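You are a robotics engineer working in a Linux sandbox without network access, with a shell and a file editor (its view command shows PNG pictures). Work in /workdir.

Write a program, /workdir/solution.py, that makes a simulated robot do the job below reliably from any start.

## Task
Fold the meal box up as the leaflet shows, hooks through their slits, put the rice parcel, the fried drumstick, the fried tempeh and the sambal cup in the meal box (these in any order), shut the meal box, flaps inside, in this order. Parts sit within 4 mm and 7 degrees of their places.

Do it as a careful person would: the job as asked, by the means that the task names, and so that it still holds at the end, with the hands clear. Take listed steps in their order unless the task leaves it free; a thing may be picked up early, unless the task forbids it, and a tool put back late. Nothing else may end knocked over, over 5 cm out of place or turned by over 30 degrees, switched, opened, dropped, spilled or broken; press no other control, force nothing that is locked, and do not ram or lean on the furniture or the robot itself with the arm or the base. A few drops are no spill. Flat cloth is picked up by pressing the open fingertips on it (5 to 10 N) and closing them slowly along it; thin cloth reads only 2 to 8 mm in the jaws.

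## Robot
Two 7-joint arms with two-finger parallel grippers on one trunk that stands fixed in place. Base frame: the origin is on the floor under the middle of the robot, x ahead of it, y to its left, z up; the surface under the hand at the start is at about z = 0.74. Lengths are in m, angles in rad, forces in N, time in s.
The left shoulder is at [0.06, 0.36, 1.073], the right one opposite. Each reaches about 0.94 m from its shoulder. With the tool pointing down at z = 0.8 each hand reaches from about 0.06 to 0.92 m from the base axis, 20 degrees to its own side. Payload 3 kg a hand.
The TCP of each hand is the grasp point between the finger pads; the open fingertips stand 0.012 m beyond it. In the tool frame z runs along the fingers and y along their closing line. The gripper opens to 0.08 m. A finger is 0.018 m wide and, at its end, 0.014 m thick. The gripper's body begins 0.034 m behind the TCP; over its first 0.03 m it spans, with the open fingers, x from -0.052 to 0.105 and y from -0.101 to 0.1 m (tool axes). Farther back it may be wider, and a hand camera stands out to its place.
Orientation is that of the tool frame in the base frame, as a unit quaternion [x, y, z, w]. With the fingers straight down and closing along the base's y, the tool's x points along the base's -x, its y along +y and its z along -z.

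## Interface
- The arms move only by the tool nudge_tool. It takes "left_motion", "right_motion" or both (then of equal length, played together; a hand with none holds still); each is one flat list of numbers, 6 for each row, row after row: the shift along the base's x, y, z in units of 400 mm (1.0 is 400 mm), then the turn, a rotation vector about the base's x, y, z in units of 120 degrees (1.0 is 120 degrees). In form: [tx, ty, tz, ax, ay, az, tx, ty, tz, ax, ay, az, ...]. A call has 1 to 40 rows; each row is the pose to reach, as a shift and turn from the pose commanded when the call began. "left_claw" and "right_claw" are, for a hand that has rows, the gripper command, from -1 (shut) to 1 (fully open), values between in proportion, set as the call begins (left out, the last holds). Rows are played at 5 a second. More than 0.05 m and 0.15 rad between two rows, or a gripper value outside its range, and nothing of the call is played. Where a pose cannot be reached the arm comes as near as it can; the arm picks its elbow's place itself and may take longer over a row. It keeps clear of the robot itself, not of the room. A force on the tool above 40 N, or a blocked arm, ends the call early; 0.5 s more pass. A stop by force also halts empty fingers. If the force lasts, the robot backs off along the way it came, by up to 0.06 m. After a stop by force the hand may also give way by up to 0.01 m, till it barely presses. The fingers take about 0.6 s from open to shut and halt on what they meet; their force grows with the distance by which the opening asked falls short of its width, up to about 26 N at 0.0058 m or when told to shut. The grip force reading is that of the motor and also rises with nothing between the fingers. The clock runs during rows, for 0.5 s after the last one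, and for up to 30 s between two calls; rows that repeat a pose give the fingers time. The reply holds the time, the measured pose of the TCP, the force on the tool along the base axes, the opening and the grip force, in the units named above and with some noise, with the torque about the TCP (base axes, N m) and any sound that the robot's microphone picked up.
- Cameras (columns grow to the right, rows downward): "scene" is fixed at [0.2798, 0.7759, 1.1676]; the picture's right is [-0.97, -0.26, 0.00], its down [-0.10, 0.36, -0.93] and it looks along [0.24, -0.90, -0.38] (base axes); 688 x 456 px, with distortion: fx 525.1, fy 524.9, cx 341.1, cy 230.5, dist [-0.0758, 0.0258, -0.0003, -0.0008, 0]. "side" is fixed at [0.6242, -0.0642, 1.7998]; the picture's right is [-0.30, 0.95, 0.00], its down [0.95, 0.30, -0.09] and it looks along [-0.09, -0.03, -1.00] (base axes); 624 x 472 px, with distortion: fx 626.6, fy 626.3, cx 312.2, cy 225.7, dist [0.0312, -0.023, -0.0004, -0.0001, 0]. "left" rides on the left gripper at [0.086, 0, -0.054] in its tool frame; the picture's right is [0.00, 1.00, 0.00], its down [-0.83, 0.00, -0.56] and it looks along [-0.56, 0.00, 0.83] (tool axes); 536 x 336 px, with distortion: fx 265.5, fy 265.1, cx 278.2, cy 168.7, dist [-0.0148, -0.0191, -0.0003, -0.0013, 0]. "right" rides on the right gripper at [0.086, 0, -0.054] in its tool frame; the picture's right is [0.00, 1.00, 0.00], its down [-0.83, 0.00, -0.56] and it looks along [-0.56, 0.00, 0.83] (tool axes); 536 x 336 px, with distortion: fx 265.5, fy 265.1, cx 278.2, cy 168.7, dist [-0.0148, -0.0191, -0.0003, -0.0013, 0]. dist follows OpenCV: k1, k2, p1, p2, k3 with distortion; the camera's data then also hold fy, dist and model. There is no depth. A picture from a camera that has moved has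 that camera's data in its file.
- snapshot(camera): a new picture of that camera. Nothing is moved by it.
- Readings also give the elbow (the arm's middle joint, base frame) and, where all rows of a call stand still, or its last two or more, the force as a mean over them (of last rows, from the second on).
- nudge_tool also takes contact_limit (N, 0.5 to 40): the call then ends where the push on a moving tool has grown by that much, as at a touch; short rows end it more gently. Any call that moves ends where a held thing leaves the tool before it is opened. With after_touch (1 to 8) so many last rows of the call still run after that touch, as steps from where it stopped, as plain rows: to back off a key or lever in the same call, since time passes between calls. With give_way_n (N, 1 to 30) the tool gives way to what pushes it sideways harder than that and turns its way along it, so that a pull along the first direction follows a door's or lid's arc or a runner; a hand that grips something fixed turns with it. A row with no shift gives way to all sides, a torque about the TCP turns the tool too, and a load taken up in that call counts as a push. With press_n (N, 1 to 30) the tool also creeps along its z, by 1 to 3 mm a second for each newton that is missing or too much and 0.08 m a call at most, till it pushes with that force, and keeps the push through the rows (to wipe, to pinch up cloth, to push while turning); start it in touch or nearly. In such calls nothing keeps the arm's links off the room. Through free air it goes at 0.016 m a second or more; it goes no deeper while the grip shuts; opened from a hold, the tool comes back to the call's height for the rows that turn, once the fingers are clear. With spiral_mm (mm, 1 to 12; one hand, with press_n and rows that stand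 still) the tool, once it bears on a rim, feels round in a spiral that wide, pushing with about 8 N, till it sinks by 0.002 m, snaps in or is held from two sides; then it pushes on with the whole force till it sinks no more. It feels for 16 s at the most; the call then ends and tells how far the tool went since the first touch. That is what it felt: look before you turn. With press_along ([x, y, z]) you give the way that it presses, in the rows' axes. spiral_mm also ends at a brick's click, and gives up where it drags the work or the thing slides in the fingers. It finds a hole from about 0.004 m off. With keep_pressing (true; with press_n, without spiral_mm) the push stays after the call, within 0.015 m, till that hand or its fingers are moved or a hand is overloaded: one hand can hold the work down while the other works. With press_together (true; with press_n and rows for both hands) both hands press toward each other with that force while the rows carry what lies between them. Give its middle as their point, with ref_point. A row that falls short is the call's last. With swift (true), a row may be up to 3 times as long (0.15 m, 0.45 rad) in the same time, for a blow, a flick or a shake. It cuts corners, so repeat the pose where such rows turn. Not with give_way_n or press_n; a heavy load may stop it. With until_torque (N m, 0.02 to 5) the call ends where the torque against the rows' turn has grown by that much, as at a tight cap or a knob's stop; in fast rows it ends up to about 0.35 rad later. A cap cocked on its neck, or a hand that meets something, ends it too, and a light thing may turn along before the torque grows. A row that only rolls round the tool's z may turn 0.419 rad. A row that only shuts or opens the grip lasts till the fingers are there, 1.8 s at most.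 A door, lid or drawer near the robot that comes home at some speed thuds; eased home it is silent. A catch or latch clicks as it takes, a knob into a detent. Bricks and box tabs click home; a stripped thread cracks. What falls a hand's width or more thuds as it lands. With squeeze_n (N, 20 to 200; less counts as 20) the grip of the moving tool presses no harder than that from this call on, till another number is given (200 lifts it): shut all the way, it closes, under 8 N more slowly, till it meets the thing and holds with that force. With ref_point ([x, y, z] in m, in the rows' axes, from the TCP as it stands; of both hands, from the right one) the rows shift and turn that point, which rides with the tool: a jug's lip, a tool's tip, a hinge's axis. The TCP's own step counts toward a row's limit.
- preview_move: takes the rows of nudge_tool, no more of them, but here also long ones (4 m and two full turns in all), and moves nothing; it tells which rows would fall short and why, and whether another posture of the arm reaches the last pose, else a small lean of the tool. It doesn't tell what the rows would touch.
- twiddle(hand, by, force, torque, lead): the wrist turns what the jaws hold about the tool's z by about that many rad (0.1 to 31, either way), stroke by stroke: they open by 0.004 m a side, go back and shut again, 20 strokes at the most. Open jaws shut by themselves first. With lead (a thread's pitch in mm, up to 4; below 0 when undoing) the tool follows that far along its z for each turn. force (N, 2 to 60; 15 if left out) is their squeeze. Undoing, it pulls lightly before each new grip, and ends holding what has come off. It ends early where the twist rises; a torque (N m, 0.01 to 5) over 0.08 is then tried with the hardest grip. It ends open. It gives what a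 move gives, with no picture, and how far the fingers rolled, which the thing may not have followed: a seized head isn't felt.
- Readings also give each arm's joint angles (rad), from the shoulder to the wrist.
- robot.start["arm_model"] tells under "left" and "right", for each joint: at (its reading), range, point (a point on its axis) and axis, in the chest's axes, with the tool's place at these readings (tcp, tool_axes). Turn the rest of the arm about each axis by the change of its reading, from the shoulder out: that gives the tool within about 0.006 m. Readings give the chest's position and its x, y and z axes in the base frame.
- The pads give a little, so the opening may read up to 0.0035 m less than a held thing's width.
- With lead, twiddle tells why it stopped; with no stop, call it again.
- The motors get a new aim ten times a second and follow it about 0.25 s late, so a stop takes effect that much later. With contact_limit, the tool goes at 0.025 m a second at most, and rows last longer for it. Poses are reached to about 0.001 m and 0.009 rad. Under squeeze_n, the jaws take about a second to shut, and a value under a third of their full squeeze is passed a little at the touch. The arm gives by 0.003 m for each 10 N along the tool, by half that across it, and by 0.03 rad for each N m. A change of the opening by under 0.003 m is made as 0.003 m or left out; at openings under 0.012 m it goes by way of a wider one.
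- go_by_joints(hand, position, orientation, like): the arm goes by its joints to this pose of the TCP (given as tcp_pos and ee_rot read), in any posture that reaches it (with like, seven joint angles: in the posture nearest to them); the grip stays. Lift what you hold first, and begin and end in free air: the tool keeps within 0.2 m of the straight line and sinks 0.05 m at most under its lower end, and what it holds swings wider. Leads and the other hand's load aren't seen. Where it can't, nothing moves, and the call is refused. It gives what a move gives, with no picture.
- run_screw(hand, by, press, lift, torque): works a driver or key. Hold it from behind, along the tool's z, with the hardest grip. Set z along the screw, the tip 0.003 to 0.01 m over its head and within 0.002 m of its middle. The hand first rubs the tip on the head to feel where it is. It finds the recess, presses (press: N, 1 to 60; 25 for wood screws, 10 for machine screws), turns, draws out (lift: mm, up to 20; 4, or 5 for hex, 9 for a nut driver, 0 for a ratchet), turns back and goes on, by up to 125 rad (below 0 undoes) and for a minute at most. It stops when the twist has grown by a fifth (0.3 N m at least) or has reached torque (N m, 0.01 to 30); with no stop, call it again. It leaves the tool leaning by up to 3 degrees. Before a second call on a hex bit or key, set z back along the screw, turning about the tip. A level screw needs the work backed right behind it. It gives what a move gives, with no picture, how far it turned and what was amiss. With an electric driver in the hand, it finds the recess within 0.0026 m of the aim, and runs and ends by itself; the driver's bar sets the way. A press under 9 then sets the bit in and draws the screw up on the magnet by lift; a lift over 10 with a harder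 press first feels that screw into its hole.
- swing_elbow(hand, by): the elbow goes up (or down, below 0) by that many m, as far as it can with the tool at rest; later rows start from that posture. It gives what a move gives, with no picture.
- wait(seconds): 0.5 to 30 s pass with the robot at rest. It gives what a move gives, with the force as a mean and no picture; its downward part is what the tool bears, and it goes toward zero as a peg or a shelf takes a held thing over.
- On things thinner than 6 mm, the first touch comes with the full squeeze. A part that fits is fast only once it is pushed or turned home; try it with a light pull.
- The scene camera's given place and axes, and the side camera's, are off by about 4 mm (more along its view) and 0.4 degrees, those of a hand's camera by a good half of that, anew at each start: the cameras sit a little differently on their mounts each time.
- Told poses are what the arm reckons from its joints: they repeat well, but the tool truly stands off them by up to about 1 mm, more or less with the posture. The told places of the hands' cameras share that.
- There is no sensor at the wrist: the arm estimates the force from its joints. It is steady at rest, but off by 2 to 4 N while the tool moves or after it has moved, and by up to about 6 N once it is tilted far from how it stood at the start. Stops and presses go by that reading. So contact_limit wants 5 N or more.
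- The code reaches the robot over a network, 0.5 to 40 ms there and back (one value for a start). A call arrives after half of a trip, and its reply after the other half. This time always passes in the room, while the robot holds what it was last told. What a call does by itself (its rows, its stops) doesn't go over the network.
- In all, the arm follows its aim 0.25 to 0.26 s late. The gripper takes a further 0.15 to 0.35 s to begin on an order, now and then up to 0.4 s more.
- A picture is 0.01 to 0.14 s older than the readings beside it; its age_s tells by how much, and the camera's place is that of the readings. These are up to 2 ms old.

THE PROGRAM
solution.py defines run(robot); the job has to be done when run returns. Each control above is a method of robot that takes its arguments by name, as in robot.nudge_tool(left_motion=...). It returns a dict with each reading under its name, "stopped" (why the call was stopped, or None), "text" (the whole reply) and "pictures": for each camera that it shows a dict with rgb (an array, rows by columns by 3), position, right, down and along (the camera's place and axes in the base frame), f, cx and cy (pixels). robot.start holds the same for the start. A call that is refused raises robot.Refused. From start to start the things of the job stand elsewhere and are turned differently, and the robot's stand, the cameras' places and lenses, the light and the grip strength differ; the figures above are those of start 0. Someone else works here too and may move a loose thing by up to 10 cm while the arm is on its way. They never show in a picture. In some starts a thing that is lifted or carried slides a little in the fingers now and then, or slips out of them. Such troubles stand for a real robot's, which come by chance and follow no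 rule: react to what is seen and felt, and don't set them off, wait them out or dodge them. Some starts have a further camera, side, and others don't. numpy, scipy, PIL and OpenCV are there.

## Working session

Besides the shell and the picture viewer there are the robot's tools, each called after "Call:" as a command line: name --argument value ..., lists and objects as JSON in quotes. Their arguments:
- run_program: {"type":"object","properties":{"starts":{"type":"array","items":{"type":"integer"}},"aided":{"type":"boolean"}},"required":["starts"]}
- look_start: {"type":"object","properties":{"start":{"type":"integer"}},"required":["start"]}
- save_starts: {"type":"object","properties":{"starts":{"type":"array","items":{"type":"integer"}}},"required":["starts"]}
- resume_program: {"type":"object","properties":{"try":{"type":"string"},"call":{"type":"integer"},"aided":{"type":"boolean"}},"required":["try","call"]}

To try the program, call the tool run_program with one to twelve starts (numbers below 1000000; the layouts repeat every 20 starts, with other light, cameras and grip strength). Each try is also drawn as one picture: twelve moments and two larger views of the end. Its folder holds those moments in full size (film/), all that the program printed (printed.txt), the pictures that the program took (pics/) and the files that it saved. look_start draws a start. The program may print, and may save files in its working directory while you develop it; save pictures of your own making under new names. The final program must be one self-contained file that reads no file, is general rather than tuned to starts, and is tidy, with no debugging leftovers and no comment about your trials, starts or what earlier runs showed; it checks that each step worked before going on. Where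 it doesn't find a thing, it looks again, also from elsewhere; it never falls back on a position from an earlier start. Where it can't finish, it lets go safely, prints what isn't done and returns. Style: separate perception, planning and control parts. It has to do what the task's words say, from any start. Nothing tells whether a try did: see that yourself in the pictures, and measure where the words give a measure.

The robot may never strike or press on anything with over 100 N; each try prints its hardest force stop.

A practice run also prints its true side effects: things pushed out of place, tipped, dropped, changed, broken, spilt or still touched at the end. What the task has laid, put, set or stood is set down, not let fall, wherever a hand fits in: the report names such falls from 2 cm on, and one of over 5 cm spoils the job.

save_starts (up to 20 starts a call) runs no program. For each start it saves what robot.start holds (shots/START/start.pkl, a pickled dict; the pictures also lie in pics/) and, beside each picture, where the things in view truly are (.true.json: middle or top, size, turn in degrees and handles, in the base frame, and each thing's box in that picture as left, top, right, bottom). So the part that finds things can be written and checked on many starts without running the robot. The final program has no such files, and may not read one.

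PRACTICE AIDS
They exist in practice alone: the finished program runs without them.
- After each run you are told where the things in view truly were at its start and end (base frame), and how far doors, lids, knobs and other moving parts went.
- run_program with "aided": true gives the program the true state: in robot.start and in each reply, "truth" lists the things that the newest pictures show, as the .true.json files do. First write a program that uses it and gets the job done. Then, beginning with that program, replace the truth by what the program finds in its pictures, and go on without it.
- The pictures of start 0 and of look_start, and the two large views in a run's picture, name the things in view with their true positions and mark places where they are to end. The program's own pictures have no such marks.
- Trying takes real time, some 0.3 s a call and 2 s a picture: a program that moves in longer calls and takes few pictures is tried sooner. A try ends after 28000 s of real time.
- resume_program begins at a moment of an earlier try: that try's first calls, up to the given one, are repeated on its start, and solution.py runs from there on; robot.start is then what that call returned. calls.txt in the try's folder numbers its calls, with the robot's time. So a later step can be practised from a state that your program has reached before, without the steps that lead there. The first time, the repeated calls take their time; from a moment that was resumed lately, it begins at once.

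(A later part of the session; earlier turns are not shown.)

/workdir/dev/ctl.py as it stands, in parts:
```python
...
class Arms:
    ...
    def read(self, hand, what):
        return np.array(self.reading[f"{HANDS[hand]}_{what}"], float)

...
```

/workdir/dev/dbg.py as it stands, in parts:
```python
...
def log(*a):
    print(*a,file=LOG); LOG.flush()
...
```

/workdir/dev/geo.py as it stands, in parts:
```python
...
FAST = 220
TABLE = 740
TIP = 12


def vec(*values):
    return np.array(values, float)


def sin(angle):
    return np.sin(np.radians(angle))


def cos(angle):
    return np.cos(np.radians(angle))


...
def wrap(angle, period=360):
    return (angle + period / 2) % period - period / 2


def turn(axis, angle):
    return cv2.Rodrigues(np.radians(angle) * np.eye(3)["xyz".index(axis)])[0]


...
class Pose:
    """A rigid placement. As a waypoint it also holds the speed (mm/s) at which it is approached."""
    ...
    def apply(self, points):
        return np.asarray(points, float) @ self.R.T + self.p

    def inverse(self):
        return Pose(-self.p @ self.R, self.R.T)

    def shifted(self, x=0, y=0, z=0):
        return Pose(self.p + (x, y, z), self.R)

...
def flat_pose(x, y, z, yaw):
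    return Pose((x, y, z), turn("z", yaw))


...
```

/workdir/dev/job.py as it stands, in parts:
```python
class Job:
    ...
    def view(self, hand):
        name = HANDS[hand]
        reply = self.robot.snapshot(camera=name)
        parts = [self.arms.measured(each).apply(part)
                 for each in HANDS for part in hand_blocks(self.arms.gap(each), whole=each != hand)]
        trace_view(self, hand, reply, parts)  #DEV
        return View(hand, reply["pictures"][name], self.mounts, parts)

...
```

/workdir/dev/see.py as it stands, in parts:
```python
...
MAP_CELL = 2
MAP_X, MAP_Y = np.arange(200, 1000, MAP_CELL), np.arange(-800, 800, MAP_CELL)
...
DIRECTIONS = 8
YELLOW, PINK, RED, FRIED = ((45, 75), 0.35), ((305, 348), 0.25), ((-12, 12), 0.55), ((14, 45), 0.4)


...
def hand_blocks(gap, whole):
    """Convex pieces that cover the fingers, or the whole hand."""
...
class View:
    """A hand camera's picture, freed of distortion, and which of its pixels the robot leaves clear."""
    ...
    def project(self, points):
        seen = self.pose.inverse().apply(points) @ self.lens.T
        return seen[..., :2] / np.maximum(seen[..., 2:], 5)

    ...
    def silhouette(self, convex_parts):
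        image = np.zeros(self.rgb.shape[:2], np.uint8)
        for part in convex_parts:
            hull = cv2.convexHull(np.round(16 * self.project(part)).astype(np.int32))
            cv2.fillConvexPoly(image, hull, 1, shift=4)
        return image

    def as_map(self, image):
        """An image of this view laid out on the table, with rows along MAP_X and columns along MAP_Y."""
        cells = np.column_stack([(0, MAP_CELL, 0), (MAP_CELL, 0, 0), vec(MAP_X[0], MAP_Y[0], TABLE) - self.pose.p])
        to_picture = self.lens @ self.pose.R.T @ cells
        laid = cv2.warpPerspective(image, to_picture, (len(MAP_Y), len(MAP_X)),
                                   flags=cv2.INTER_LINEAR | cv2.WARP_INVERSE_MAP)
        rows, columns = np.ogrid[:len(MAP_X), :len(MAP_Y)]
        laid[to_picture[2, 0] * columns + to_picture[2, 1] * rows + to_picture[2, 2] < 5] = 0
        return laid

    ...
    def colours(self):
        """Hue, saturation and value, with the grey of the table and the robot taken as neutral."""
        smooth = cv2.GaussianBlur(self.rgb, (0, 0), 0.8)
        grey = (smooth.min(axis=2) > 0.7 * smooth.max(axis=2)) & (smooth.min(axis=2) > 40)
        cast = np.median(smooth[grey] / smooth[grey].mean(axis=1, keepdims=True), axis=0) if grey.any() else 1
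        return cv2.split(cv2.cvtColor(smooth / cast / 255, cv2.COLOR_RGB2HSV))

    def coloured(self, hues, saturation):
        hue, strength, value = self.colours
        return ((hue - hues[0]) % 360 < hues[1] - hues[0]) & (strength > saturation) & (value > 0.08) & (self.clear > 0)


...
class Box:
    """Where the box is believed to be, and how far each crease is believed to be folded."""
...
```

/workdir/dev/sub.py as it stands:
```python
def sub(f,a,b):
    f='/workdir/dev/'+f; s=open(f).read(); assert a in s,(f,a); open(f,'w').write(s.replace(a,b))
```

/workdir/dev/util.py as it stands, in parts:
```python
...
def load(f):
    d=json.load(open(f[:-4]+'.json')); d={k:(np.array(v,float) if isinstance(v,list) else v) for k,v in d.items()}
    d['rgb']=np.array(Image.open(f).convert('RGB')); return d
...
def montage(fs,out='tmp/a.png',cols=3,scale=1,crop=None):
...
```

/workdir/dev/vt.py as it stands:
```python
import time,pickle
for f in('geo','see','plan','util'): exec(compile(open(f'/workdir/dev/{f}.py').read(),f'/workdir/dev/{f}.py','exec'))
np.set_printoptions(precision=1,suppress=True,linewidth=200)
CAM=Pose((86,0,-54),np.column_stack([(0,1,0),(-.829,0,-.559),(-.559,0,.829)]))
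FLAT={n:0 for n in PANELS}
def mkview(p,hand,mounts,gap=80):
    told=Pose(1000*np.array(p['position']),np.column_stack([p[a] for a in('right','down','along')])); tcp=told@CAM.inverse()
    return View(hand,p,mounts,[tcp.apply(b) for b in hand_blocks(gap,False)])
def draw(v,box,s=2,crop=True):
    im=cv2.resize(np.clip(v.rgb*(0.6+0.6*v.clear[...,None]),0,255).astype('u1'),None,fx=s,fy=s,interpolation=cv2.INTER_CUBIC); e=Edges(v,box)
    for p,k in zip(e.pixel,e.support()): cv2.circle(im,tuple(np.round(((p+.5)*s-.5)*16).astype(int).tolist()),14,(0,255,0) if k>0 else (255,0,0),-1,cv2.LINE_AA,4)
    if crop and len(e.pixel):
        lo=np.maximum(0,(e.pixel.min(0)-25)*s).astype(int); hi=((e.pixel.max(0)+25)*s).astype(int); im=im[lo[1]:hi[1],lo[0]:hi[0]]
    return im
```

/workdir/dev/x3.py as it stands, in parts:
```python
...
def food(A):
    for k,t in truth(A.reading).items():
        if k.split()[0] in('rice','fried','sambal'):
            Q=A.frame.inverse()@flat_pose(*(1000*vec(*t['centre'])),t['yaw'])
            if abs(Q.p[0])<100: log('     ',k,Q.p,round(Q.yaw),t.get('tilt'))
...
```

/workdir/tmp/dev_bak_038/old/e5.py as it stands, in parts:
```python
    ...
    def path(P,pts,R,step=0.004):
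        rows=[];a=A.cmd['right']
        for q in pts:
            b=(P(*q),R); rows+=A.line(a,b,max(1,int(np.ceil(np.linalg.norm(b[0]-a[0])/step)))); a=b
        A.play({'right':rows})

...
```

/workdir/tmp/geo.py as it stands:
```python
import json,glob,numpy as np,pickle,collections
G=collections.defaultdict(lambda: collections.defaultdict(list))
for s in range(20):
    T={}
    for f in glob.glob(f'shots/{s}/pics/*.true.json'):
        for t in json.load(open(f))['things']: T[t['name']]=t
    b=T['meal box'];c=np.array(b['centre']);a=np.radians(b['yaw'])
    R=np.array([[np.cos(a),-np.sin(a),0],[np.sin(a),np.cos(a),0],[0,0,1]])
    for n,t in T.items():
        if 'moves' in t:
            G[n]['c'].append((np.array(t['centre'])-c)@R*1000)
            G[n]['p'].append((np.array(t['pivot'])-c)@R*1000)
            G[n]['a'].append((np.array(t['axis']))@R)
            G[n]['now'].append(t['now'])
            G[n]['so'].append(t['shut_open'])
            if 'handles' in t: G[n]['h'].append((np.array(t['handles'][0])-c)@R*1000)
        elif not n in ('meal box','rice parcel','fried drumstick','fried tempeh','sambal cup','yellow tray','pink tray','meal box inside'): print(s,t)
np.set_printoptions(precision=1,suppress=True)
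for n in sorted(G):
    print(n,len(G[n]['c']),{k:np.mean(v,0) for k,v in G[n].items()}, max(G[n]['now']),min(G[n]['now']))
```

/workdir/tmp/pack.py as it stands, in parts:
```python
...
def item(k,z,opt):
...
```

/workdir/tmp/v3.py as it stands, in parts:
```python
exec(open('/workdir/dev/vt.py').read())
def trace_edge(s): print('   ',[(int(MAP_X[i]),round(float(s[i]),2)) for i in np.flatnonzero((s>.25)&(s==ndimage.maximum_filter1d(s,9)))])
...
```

```bash
cd /workdir && dev/L 4 | cut -c1-130 | grep -v -E "^settled"
```

```text
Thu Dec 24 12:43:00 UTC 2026
== /workdir/runs/045_start12
LOOK2 3.4 lr [683.2  50.7] 101.8 a0.85 err[-5.3  5.1] -1.2 
edge [(318, 0.69), (320, 0.69), (358, 0.66), (400, 0.6), (420, 0.34), (434, 0.93)]
goal 434 [549.  55. 740.]
path 1 102.0 0 [[549.0, 55.0, 90.0], [549.0, 55.0, 90.0]]
slid 24.6 l[-2.5 -5.1  9.1] F[-2. -8. 18.] | [ 32. 113.   1.] -9 t0 
LOOK4 28.5 lr [563.   57.3] 93.8 a0.83 err[-2.7  1.1] 0.8 
path 1 102.0 0 [[549.0, 55.0, 90.0], [549.0, 55.0, 90.0]]
slid 36.8 l[-0.6 -5.6  9.2] F[ 0. -8. 18.] | [0. 7. 1.] -4 t0 
LOOK6 40.7 lr [551.1  55.4] 90.2 a0.89 err[-1.6  1.9] 0.2 
LOOK12 71.6 lllrrr [553.   56.9] 89.9 a0.80 err[-0.1  0. ] -0.1 
LOOK12 71.6 lllrrr [553.   56.9] 89.9 a0.79 err[-0.1  0. ] -0.1 
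mounts [(array([ 0. , -2.5, -0.7]), [-0.54, 0.09, 0.07]), (array([0.4, 0.1, 0.2]), [-0.18, 0.07, -0.05])]
LOOK13 76.8 l [553.9  56.4] 90.0 a0.86 err[-0.6 -0.9] -0.0 
LOOK14 76.8 r [552.4  58.3] 90.0 a0.72 err[1.3 0.6] -0.0 
== /workdir/runs/045_start2
LOOK2 3.4 lr [574.8 -95.1] -97.5 a0.85 err[1.9 2.1] -0.5 
edge [(318, 0.67), (358, 0.67), (394, 0.52), (438, 1.0), (440, 1.0)]
goal 440 [555.   0. 740.]
path -1 -102.0 0 [[510.0, -75.0, -98.0], [510.0, -30.0, -129.0], [530.0, -10.0, -160.0], [545.0, -10.0, 168.0], [545.0, -10.0, 161
slid 40.6 r[-3.5  1.9  8.1] F[-4.  1. 11.] | [-85. -39.   1.] -100 t0 
LOOK4 44.4 lr [543.2  -8.5] 161.3 a0.81 err[2.2 2.3] -0.7 
path -1 -102.0 180 [[545.0, -5.0, 161.0], [545.0, -5.0, 130.0], [545.0, -5.0, 98.0], [555.0, 0.0, 90.0]]
slid 65.1 r[-4.2 -0.1  8.4] F[-5.  5. 18.] | [-14. -11.   1.] -70 t0 
LOOK6 69.0 lr [555.8  -4. ] 90.7 a0.75 err[-1.   2.2] -0.3 
LOOK12 95.0 lllrrr [558.3  -2.9] 91.7 a0.75 err[ 0.1 -0.3] 0.1 
LOOK12 95.0 lllrrr [558.3  -2.9] 91.9 a0.75 err[ 0.1 -0.3] 0.3 
mounts [(array([-1.2, -2.2,  0.3]), [-0.36, 0.3, -0.59]), (array([-1.6, -0.2,  0.2]), [-0.15, 0.46, -0.55])]
LOOK13 98.9 l [558.   -3.3] 91.6 a0.88 err[-0.3  0. ] 0.0 
LOOK14 98.9 r [558.4  -3.3] 91.8 a0.62 err[-0.3 -0.3] 0.3 
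== /workdir/runs/045_start4
LOOK2 3.2 lr [518.5  11.4] -58.2 a0.88 err[ 1.4 -2.7] -0.2 
edge [(320, 0.57), (338, 1.0), (340, 1.0), (342, 1.0)]
goal 342 [472.   0. 740.]
path 1 102.0 180 [[412.0, -20.0, -58.0], [412.0, -40.0, -27.0], [427.0, -45.0, 4.0], [452.0, -20.0, 35.0], [457.0, -15.0, 43.0]]
slid 45.6 l[4.5 0.4 8.9] F[ 6. -0. 16.] | [ -7. -68.   1.] 100 t0 
LOOK4 49.0 lr [456.9 -16.9] 42.7 a0.88 err[ 1.4 -1.3] -0.3 
path 1 102.0 0 [[462.0, -15.0, 43.0], [462.0, -10.0, 74.0], [472.0, 0.0, 90.0]]
slid 66.0 l[ 0.  -4.7  8.7] F[-2. -8. 20.] | [21. -3.  1.] 46 t0 
LOOK6 69.9 lr [474.1  -3.7] 89.8 a0.89 err[-0.7 -0.1] -0.2 
LOOK12 95.7 lllrrr [473.2  -3.7] 89.1 a0.80 err[-0.7  0.7] -0.5 
LOOK12 95.7 lllrrr [473.2  -3.8] 88.8 a0.80 err[-0.8  0.8] -0.7 
mounts [(array([0.2, 2. , 2.4]), [0.29, -0.16, 0.61]), (array([ 3.1, -0.1, -3.4]), [0.01, -0.66, 0.41])]
LOOK13 99.7 l [473.2  -4. ] 88.8 a0.87 err[-1.   0.8] -0.7 
LOOK14 99.7 r [473.1  -3. ] 88.7 a0.75 err[0.  0.9] -0.8 
== /workdir/runs/045_start9
LOOK2 3.6 lr [ 481.3 -117.4] 45.6 a0.73 err[-0.8  0.2] 0.1 
edge [(318, 0.51), (338, 0.75)]
goal 338 [468.   0. 740.]
path -1 102.0 180 [[468.0, -95.0, 46.0], [468.0, -40.0, 75.0], [468.0, 0.0, 90.0]]
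slid 31.4 r[ 2.1 -3.   8.4] F[ 0. -8. 19.] | [79. 87.  1.] 44 t0 
LOOK4 35.3 lr [470.5  -3.5] 90.1 a0.84 err[-3.5  2.5] 0.1 
LOOK10 61.2 lllrrr [472.9  -0.5] 90.5 a0.79 err[-0.5  0.1] 0.5 
LOOK10 61.2 lllrrr [472.9  -0.5] 91.0 a0.80 err[-0.5  0.1] 1.0 
mounts [(array([-2.8,  1.5,  2. ]), [-0.07, 0.87, -0.7]), (array([-4.1,  0. , -1.1]), [-0.19, 0.58, -1.14])]
LOOK11 71.3 l [473.   -1.3] 90.8 a0.89 err[-1.3  0. ] 0.8 
LOOK12 71.3 r [473.6   0.1] 91.1 a0.74 err[ 0.1 -0.6] 1.1 
```

```bash
cd /workdir && python3 - <<'EOF'
exec(open('/workdir/dev/util.py').read())
fs=[]
for r,ks in(('045_start2',(-8,-7,-6,-5)),('045_start9',(-8,-7,-2,-1)),('045_start12',(-4,-3,-6,-5))):
    p=sorted(glob.glob(f'runs/{r}/pics/*.png')); fs+=[p[k] for k in ks]
montage(fs,cols=4,scale=.85)
T=eval(open('runs/045_start2/food.txt').read())['truth']
for k in T:
    if k.split()[0] in('rice','fried','sambal','pink'): print(k,{a:b for a,b in T[k].items() if a not in('box','name')})
EOF
```

```text
rice parcel {'centre': [0.581, -0.472, 0.76], 'size': [0.056, 0.075, 0.032], 'yaw': 44.0, 'tilt': 0, 'foot_top_z': [0.744, 0.776]}
fried drumstick {'centre': [0.711, 0.249, 0.759], 'size': [0.042, 0.103, 0.03], 'yaw': 64.0, 'tilt': 0, 'foot_top_z': [0.744, 0.774]}
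fried tempeh {'centre': [0.797, 0.216, 0.753], 'size': [0.05, 0.034, 0.018], 'yaw': 50.0, 'tilt': 0, 'foot_top_z': [0.744, 0.762]}
sambal cup {'centre': [0.652, -0.536, 0.757], 'size': [0.043, 0.043, 0.026], 'yaw': 48.0, 'tilt': 0, 'foot_top_z': [0.744, 0.77]}
pink tray {'centre': [0.611, -0.499, 0.746], 'size': [0.13, 0.2, 0.012], 'yaw': 48.0, 'tilt': 0, 'foot_top_z': [0.74, 0.752]}
```

View /workdir/tmp/a.png

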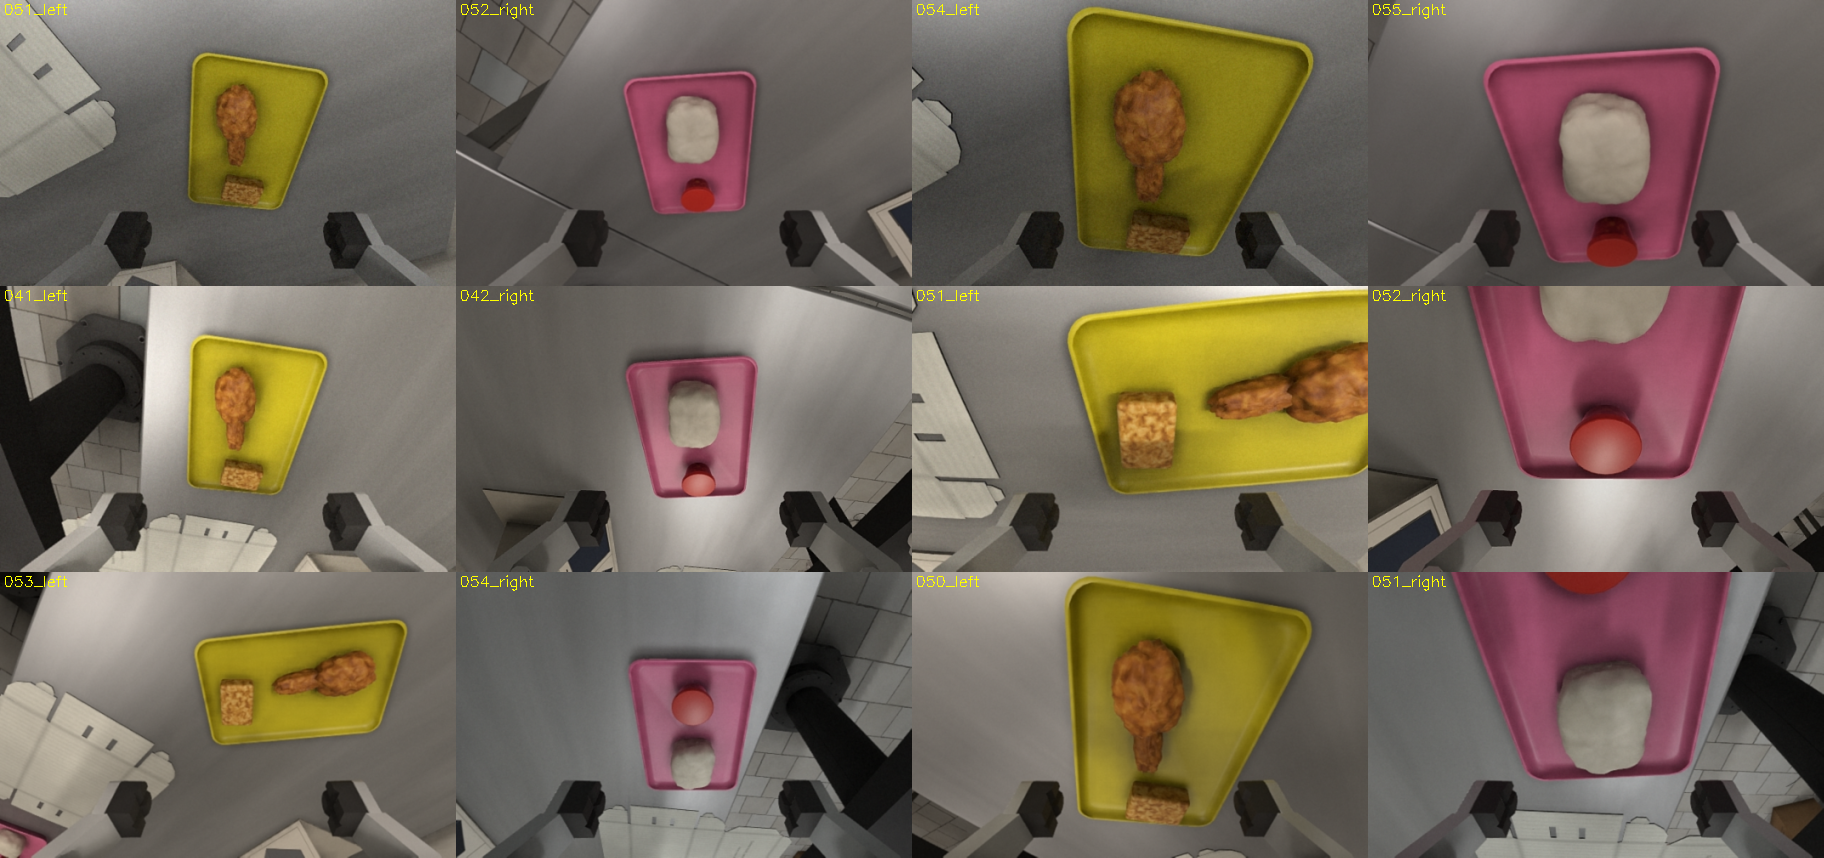

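```bash
cd /workdir && cat >> dev/geo.py <<'EOF'


def lump(y, z, half_sizes, squareness=2):
    """Points on a rounded body about (0, y, z)."""
    around, up = np.meshgrid(np.arange(0, 360, 15), np.arange(-75, 90, 15))
    rays = np.stack([cos(up) * cos(around), cos(up) * sin(around), sin(up)], axis=-1).reshape(-1, 3)
    return rays / np.linalg.norm(rays, squareness, axis=1, keepdims=True) * half_sizes + (0, y, z)


class Food:
    """A food as convex parts. Its frame lies under its middle, with y along it."""

    def __init__(self, name, colour, period, *parts):
        self.name, self.colour, self.period, self.parts = name, colour, period, parts
        self.width, self.length, self.height = np.ptp(np.vstack(parts), axis=0)


# A colour is a range of hues and the least saturation.
YELLOW, PINK, RED, FRIED, WHITE = ((45, 75), 0.35), ((305, 350), 0.25), ((-7, 15), 0.35), ((12, 43), 0.35), None
RICE = Food("rice parcel", WHITE, 180, lump(0, 16, (28, 37.5, 16), 3.5))
DRUMSTICK = Food("fried drumstick", FRIED, 360, lump(21.5, 15, (21, 30, 15)), lump(-27, 12, (10, 24.5, 9), 2.5))
TEMPEH = Food("fried tempeh", FRIED, 180, lump(0, 9, (17, 25, 9), 10))
CUP = Food("sambal cup", RED, 15, vec(*[(r * cos(a), r * sin(a), z) for a in range(0, 360, 15)
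                                        for r, z in ((16.5, 0), (21.5, 24), (21.5, 26))]))
EOF
cat >> dev/see.py <<'EOF'


def correlation(inner, outer, squares, share):
    """How well a likeness image tells a shape, which takes up a share of an area, from the rest of the area."""
    mean = share * inner + (1 - share) * outer
    return (inner - outer) * np.sqrt(share * (1 - share) / (np.maximum(squares - mean ** 2, 0) + 0.001))


class FoodFinder:
    """Finds a food in a view by its silhouette."""

    def __init__(self, view, food):
        self.view, self.food = view, food
        if food.colour:
            self.likeness = ndimage.binary_fill_holes(view.coloured(*food.colour)).astype(np.float32)
        else:
            _, saturation, value = view.colours
            self.likeness = 0.6 * np.log(value * (1 - saturation) + 0.05) - saturation

    def surround(self, pose):
        """The food's silhouette, and a band round it."""
        shape = self.view.silhouette([pose.apply(part) for part in self.food.parts])
        margin = max(2, round(5 * self.view.lens[0, 0] / np.linalg.norm(pose.p - self.view.pose.p)))
        grown = cv2.dilate(shape, cv2.getStructuringElement(cv2.MORPH_ELLIPSE, (2 * margin + 1,) * 2))
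        return shape & self.view.clear, (grown - shape) & self.view.clear

    def merit(self, pose):
        shape, band = self.surround(pose)
        inner, outer = cv2.countNonZero(shape), cv2.countNonZero(band)
        if min(inner, outer) < 60:
            return 0
        mean, spread = cv2.meanStdDev(self.likeness, mask=shape | band)
        return correlation(cv2.mean(self.likeness, shape)[0], cv2.mean(self.likeness, band)[0],
                           (mean ** 2 + spread ** 2).item(), inner / (inner + outer))

    def refine(self, pose):
        merit = self.merit(pose)
        moves = np.vstack([np.eye(3), -np.eye(3)]) * (1, 1, 1.5 * (self.food is not CUP))
        for size in (4, 4, 2, 2, 2, 1, 1, 1, 0.5, 0.5):
            for x, y, yaw in size * moves:
                trial = pose @ flat_pose(x, y, 0, yaw)
                merit, pose = max((merit, pose), (self.merit(trial), trial), key=lambda each: each[0])
        return pose

    def candidates(self, allowed):
        """The likeliest rough poses on the allowed cells of the map."""
        level = TABLE + TRAY_FLOOR + self.food.height / 2
        plan = self.view.as_map(self.likeness, level)
        allowed = allowed & (cv2.erode(self.view.as_map(self.view.clear, level), np.ones((19, 19))) > 0)
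        yaws, merits = np.arange(0, self.food.period, 15), []
        for yaw in yaws:
            shape = np.zeros((61, 61), np.float32)
            for part in self.food.parts:
                cells = (part @ turn("z", yaw).T)[:, 1::-1] / MAP_CELL + 30.5
                cv2.fillConvexPoly(shape, cv2.convexHull(cells.astype(np.int32)), 1)
            whole = cv2.dilate(shape, cv2.getStructuringElement(cv2.MORPH_ELLIPSE, (9, 9)))
            means = [cv2.filter2D(image, -1, kernel / kernel.sum())
                     for image, kernel in ((plan, shape), (plan, whole - shape), (plan ** 2, whole))]
            merits.append(correlation(*means, shape.sum() / whole.sum()) * allowed)
        best, turned = np.max(merits, axis=0), yaws[np.argmax(merits, axis=0)]
        peaks = np.argwhere((best == ndimage.maximum_filter(best, 15)) & (best > 0.3))
        return [flat_pose(MAP_X[row], MAP_Y[column], TABLE + TRAY_FLOOR, turned[row, column])
                for row, column in sorted(peaks, key=lambda cell: -best[tuple(cell)])[:4]]

    def find(self, allowed):
        """The food's pose on a tray or on the table, or None."""
        pose = max(map(self.refine, self.candidates(allowed)), key=self.merit, default=None)
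        if pose and (self.view.coloured(*YELLOW) | self.view.coloured(*PINK))[self.surround(pose)[1] > 0].mean() < 0.25:
            pose = self.refine(pose.shifted(z=-TRAY_FLOOR))
        return pose if pose and self.merit(pose) > 0.6 else None


def cells_near(point, reach):
    return np.hypot(MAP_X[:, None] - point[0], MAP_Y - point[1]) < reach
EOF
python3 - <<'EOF'
exec(open('/workdir/dev/sub.py').read())
sub('see.py',"YELLOW, PINK, RED, FRIED = ((45, 75), 0.35), ((305, 348), 0.25), ((-12, 12), 0.55), ((14, 45), 0.4)\n","")
sub('geo.py',"TABLE = 740\n","TABLE = 740\nTRAY_FLOOR = 4\n")
sub('see.py',"def as_map(self, image):","def as_map(self, image, level=TABLE):")
sub('see.py',"vec(MAP_X[0], MAP_Y[0], TABLE) - self.pose.p","vec(MAP_X[0], MAP_Y[0], level) - self.pose.p")
EOF
cat >> dev/vt.py <<'EOF'
mkp=lambda t:Pose(t[0],np.array(t[1]))
def runpics(d): return {tuple(np.round(json.load(open(f))['position'],3)):f[:-5]+'.png' for f in glob.glob(d+'/pics/*t.json') if 'true' not in f}
def handpics(d): return [f for f in sorted(glob.glob(d+'/pics/*t.png'),key=lambda f:int(os.path.basename(f).split('_')[0])) if not os.path.basename(f).startswith('000')]
def review(f,v,M):
    parts=[mkp(p).apply(b) for h,(p,g) in v['arms'].items() for b in hand_blocks(g,h!=v['hand'])]
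    p=load(f); assert np.abs(p['position']-v['pos']).max()<1e-3,(f,v['t']); return View(v['hand'],p,M,parts)
def looks(d): return [eval(l) for l in open(d+'/looks.txt')]
def mkbox(b): return b and Box(flat_pose(*b[0],b[1]),b[2])
EOF
cat > tmp/v4.py <<'EOF'
exec(open('/workdir/dev/vt.py').read())
ims=[]
for d in sorted(glob.glob('runs/045*'))+['runs/043_start11']:
    D=eval(open(d+'/food.txt').read()); M={h:mkp(m) for h,m in looks(d)[-1]['mounts'].items()}; fs=handpics(d)
    for food,idx in((DRUMSTICK,(0,-8,-6)),(RICE,(1,-7,-5)),(TEMPEH,(0,-4,-2)),(CUP,(1,-3,-1))):
        t=D['truth'][food.name]; T=flat_pose(*(1000*vec(*t['centre'][:2])),744,t['yaw']+90*(food is TEMPEH)); s=f'{d[-7:]} {food.name[-6:]}'
        for k in idx:
            v=review(fs[k],D['views'][k],M); t0=time.time(); F=FoodFinder(v,food); p=F.find(cells_near(T.p,900 if k>=0 else 140))
            s+=f" | {T.inverse().apply(p.p)} {wrap(p.yaw-T.yaw,food.period):.0f} m{F.merit(p):.2f}" if p else ' | none'
            if p and k==idx[-1] and d.endswith('t9'):
                im=v.rgb.astype('u1').copy(); cv2.drawContours(im,cv2.findContours(F.surround(p)[0],0,1)[0],-1,(0,255,0)); u=v.project(p.p).astype(int); ims.append(im[max(0,u[1]-110):u[1]+90,u[0]-80:u[0]+80])
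        print(s,round(time.time()-t0,1))
montage(ims,cols=4,scale=2)
EOF
python3 tmp/v4.py
```

```text
start12 mstick | [ 0.7 -4.8  0. ] -1 m0.84 | [1.8 1.8 0. ] -1 m0.88 | [1.1 2.4 0. ] -1 m0.88 1.6
start12 parcel | [-1.1 -0.2  0. ] 5 m0.77 | [-0.8  0.2  0. ] -0 m0.77 | [-0.6 -0.9  0. ] -2 m0.71 0.9
start12 tempeh | [110.6  28.5   0. ] -86 m0.74 | [ 0.5 -1.2  0. ] 0 m0.94 | [ 0.5 -0.2  0. ] 1 m0.95 0.9
start12 al cup | [-2.1 -0.2  0. ] 7 m0.71 | [0.1 0.5 0. ] 7 m0.82 | [-0.4  1.1  0. ] 7 m0.85 0.4
_start2 mstick | [2.4 2.7 0. ] 1 m0.85 | [1.4 2.4 0. ] 1 m0.87 | [0.5 1.3 0. ] -0 m0.88 1.6
_start2 parcel | [ 1.6 -1.   0. ] 1 m0.82 | [-0.7 -1.5  0. ] 0 m0.88 | [-1.7 -1.   0. ] 1 m0.87 0.8
_start2 tempeh | [107.5  30.6   0. ] -71 m0.80 | [0.5 0.7 0. ] -1 m0.93 | [1.1 0.5 0. ] 0 m0.95 0.9
_start2 al cup | [ 4.3 -4.8  0. ] -3 m0.69 | [-0.5 -2.5  0. ] -3 m0.84 | [-1.5 -2.   0. ] -3 m0.86 0.2
_start4 mstick | [ 2.6 -4.4  0. ] -1 m0.84 | [0.4 0.1 0. ] -2 m0.89 | [0.2 0.6 0. ] -2 m0.90 1.4
_start4 parcel | [ 2.  -1.9  0. ] -3 m0.80 | [-1.  -2.1  0. ] -0 m0.86 | [-2.7 -2.9  0. ] -0 m0.82 0.9
_start4 tempeh | [0.2 1.4 0. ] -1 m0.79 | [-0.2 -0.4  0. ] -0 m0.95 | [-0.2 -0.9  0. ] -1 m0.95 0.9
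_start4 al cup | [ 1.  -0.4  0. ] 3 m0.84 | [-0.5 -0.5  0. ] 3 m0.83 | [-1.5 -0.1  0. ] 3 m0.83 0.3
_start9 mstick | [-4.6  2.5  0. ] 0 m0.87 | [-0.7  2.4  0. ] 1 m0.88 | [-2.2  2.   0. ] 1 m0.89 1.7
_start9 parcel | [-4.7 -0.5  0. ] 2 m0.80 | [-1.   0.2  0. ] -2 m0.65 | [-1.7  2.3  0. ] -3 m0.66 0.9
_start9 tempeh | [ 1.  -0.5  0. ] -2 m0.82 | [-1.  1.  0.] -1 m0.92 | [-1.6 -0.   0. ] 1 m0.94 1.0
_start9 al cup | [-5.2  1.9  0. ] 0 m0.74 | [-2.1  0.   0. ] 0 m0.81 | [-2.2 -0.4  0. ] 0 m0.84 0.4
start11 mstick | [ 6.5 -6.8  0. ] 8 m0.83 | [-0.2  1.9  0. ] -1 m0.88 | [0.5 1.4 0. ] -0 m0.87 1.5
start11 parcel | [-1.5 -0.1  0. ] -0 m0.87 | [-0.7  0.5  0. ] -0 m0.87 | [-0.1  0.9  0. ] -2 m0.85 0.8
start11 tempeh | [104.1  26.1   0. ] -65 m0.78 | [0.7 0.3 0. ] 1 m0.94 | [0.2 0.3 0. ] -0 m0.95 0.9
start11 al cup | [-1.5 -2.   0. ] 0 m0.77 | [ 0.1 -0.5  0. ] 0 m0.84 | [ 0.5 -1.9  0. ] 0 m0.84 0.3
```

View /workdir/tmp/a.png

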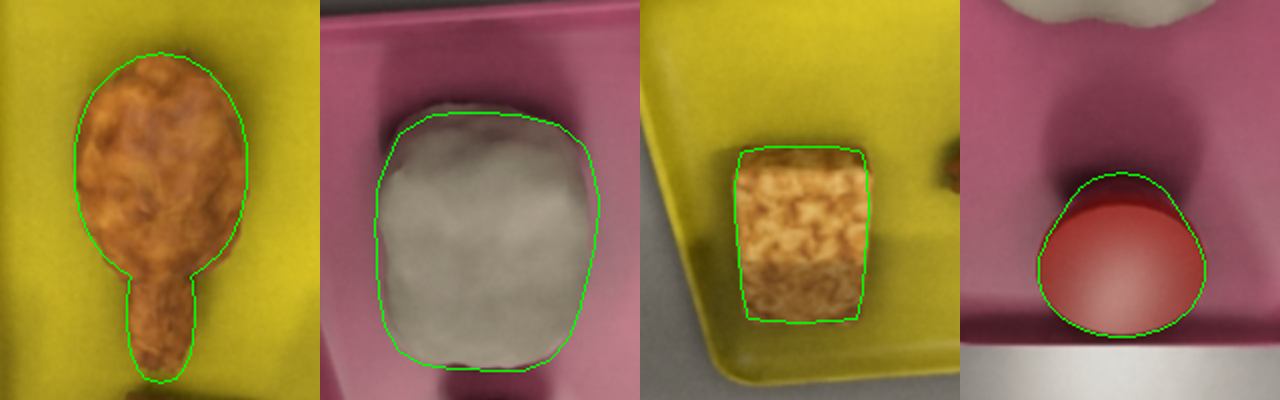

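```bash
cd /workdir && cat > tmp/v5.py <<'EOF'
exec(open('/workdir/dev/vt.py').read())
from scipy.optimize import minimize
data={RICE:[],DRUMSTICK:[],CUP:[]}
for d in sorted(glob.glob('runs/045*'))+['runs/043_start11']:
    D=eval(open(d+'/food.txt').read()); M={h:mkp(m) for h,m in looks(d)[-1]['mounts'].items()}; fs=handpics(d)
    for food,idx in((DRUMSTICK,(-8,-6,-4)),(RICE,(-7,-5,-3)),(CUP,(-7,-3,-1))):
        t=D['truth'][food.name]; T=flat_pose(*(1000*vec(*t['centre'][:2])),744,t['yaw'])
        data[food]+=[(review(fs[k],D['views'][k],M),T) for k in idx]
def tune(food,mk,x0,like):
    Fs=[(FoodFinder(v,food),T) for v,T in data[food]]
    for F,T in Fs: F.likeness=np.float32(like(F.view))
    def f(x): food.parts=mk(x); return -np.mean([F.merit(T) for F,T in Fs])
    r=minimize(f,x0,method='Powell',options=dict(maxfev=250,xtol=.02)); f(r.x)
    E=np.array([[*T.inverse().apply(p.p)[:2],wrap(p.yaw-T.yaw),F.merit(p)] for F,T in Fs for p in[F.refine(T@flat_pose(2,-2,0,3))]])
    print(food.name,r.x,round(r.fun,3),'rms',np.sqrt((E[:,:3]**2).mean(0)),'max',np.abs(E[:,:3]).max(0),E[:,3].min().round(2))
rice=lambda x:[lump(0,x[3],x[:3],max(2,x[4]))]
tune(RICE,rice,[27,37,15,16,3.2],lambda v:0.3*np.log(v.colours[2]+.05)-4*np.clip(v.colours[1],.2,.42))
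tune(RICE,rice,[27,37,15,16,3.2],lambda v:0.3*np.log(v.colours[2]+.05)-1.0*v.coloured((300,370),.22))
tune(DRUMSTICK,lambda x:[lump(x[0],15,(x[1],x[2],14)),lump(x[3],x[4],(x[5],x[6],9),2.5)],[21.5,21,30,-27,12,10,24.5],lambda v:ndimage.binary_fill_holes(v.coloured((12,41),.35)))
tune(CUP,lambda x:[vec(*[(r*cos(a),r*sin(a),z) for a in range(0,360,15) for r,z in((x[0],0),(x[1],24),(x[1],26))])],[16.5,21.5],lambda v:ndimage.binary_fill_holes(v.coloured((-9,15),.35)))
fs=handpics('runs/025_start0'); print([os.path.basename(f)[:-4] for f in fs]); montage([fs[k] for k in(3,4,5,9,10,15)],cols=3,scale=.9)
EOF
python3 tmp/v5.py
```

```text
rice parcel [27.4 37.8 12.6 15.4  3.4] -0.816 rms [1.3 1.3 4.1] max [ 2.7  2.1 13.5] 0.62
rice parcel [27.1 35.8 13.5 16.2  3.3] -0.793 rms [1.3 1.1 1.6] max [2.8 1.9 3. ] 0.62
fried drumstick [ 20.9  21.2  32.  -23.4   7.7  10.7  25.6] -0.829 rms [1.2 0.9 1.4] max [2.6 1.9 3. ] 0.86
sambal cup [-11.7  21.7] -0.871 rms [1.1 1.1 3. ] max [2.1 2.1 3. ] 0.92
['199_left', '203_right', '205_right', '211_right', '213_right', '222_right', '226_left', '228_left', '234_left', '237_left', '245_left', '248_left', '250_left', '256_left', '258_left', '265_left', '269_right', '271_right', '277_right', '279_right', '286_right']
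```

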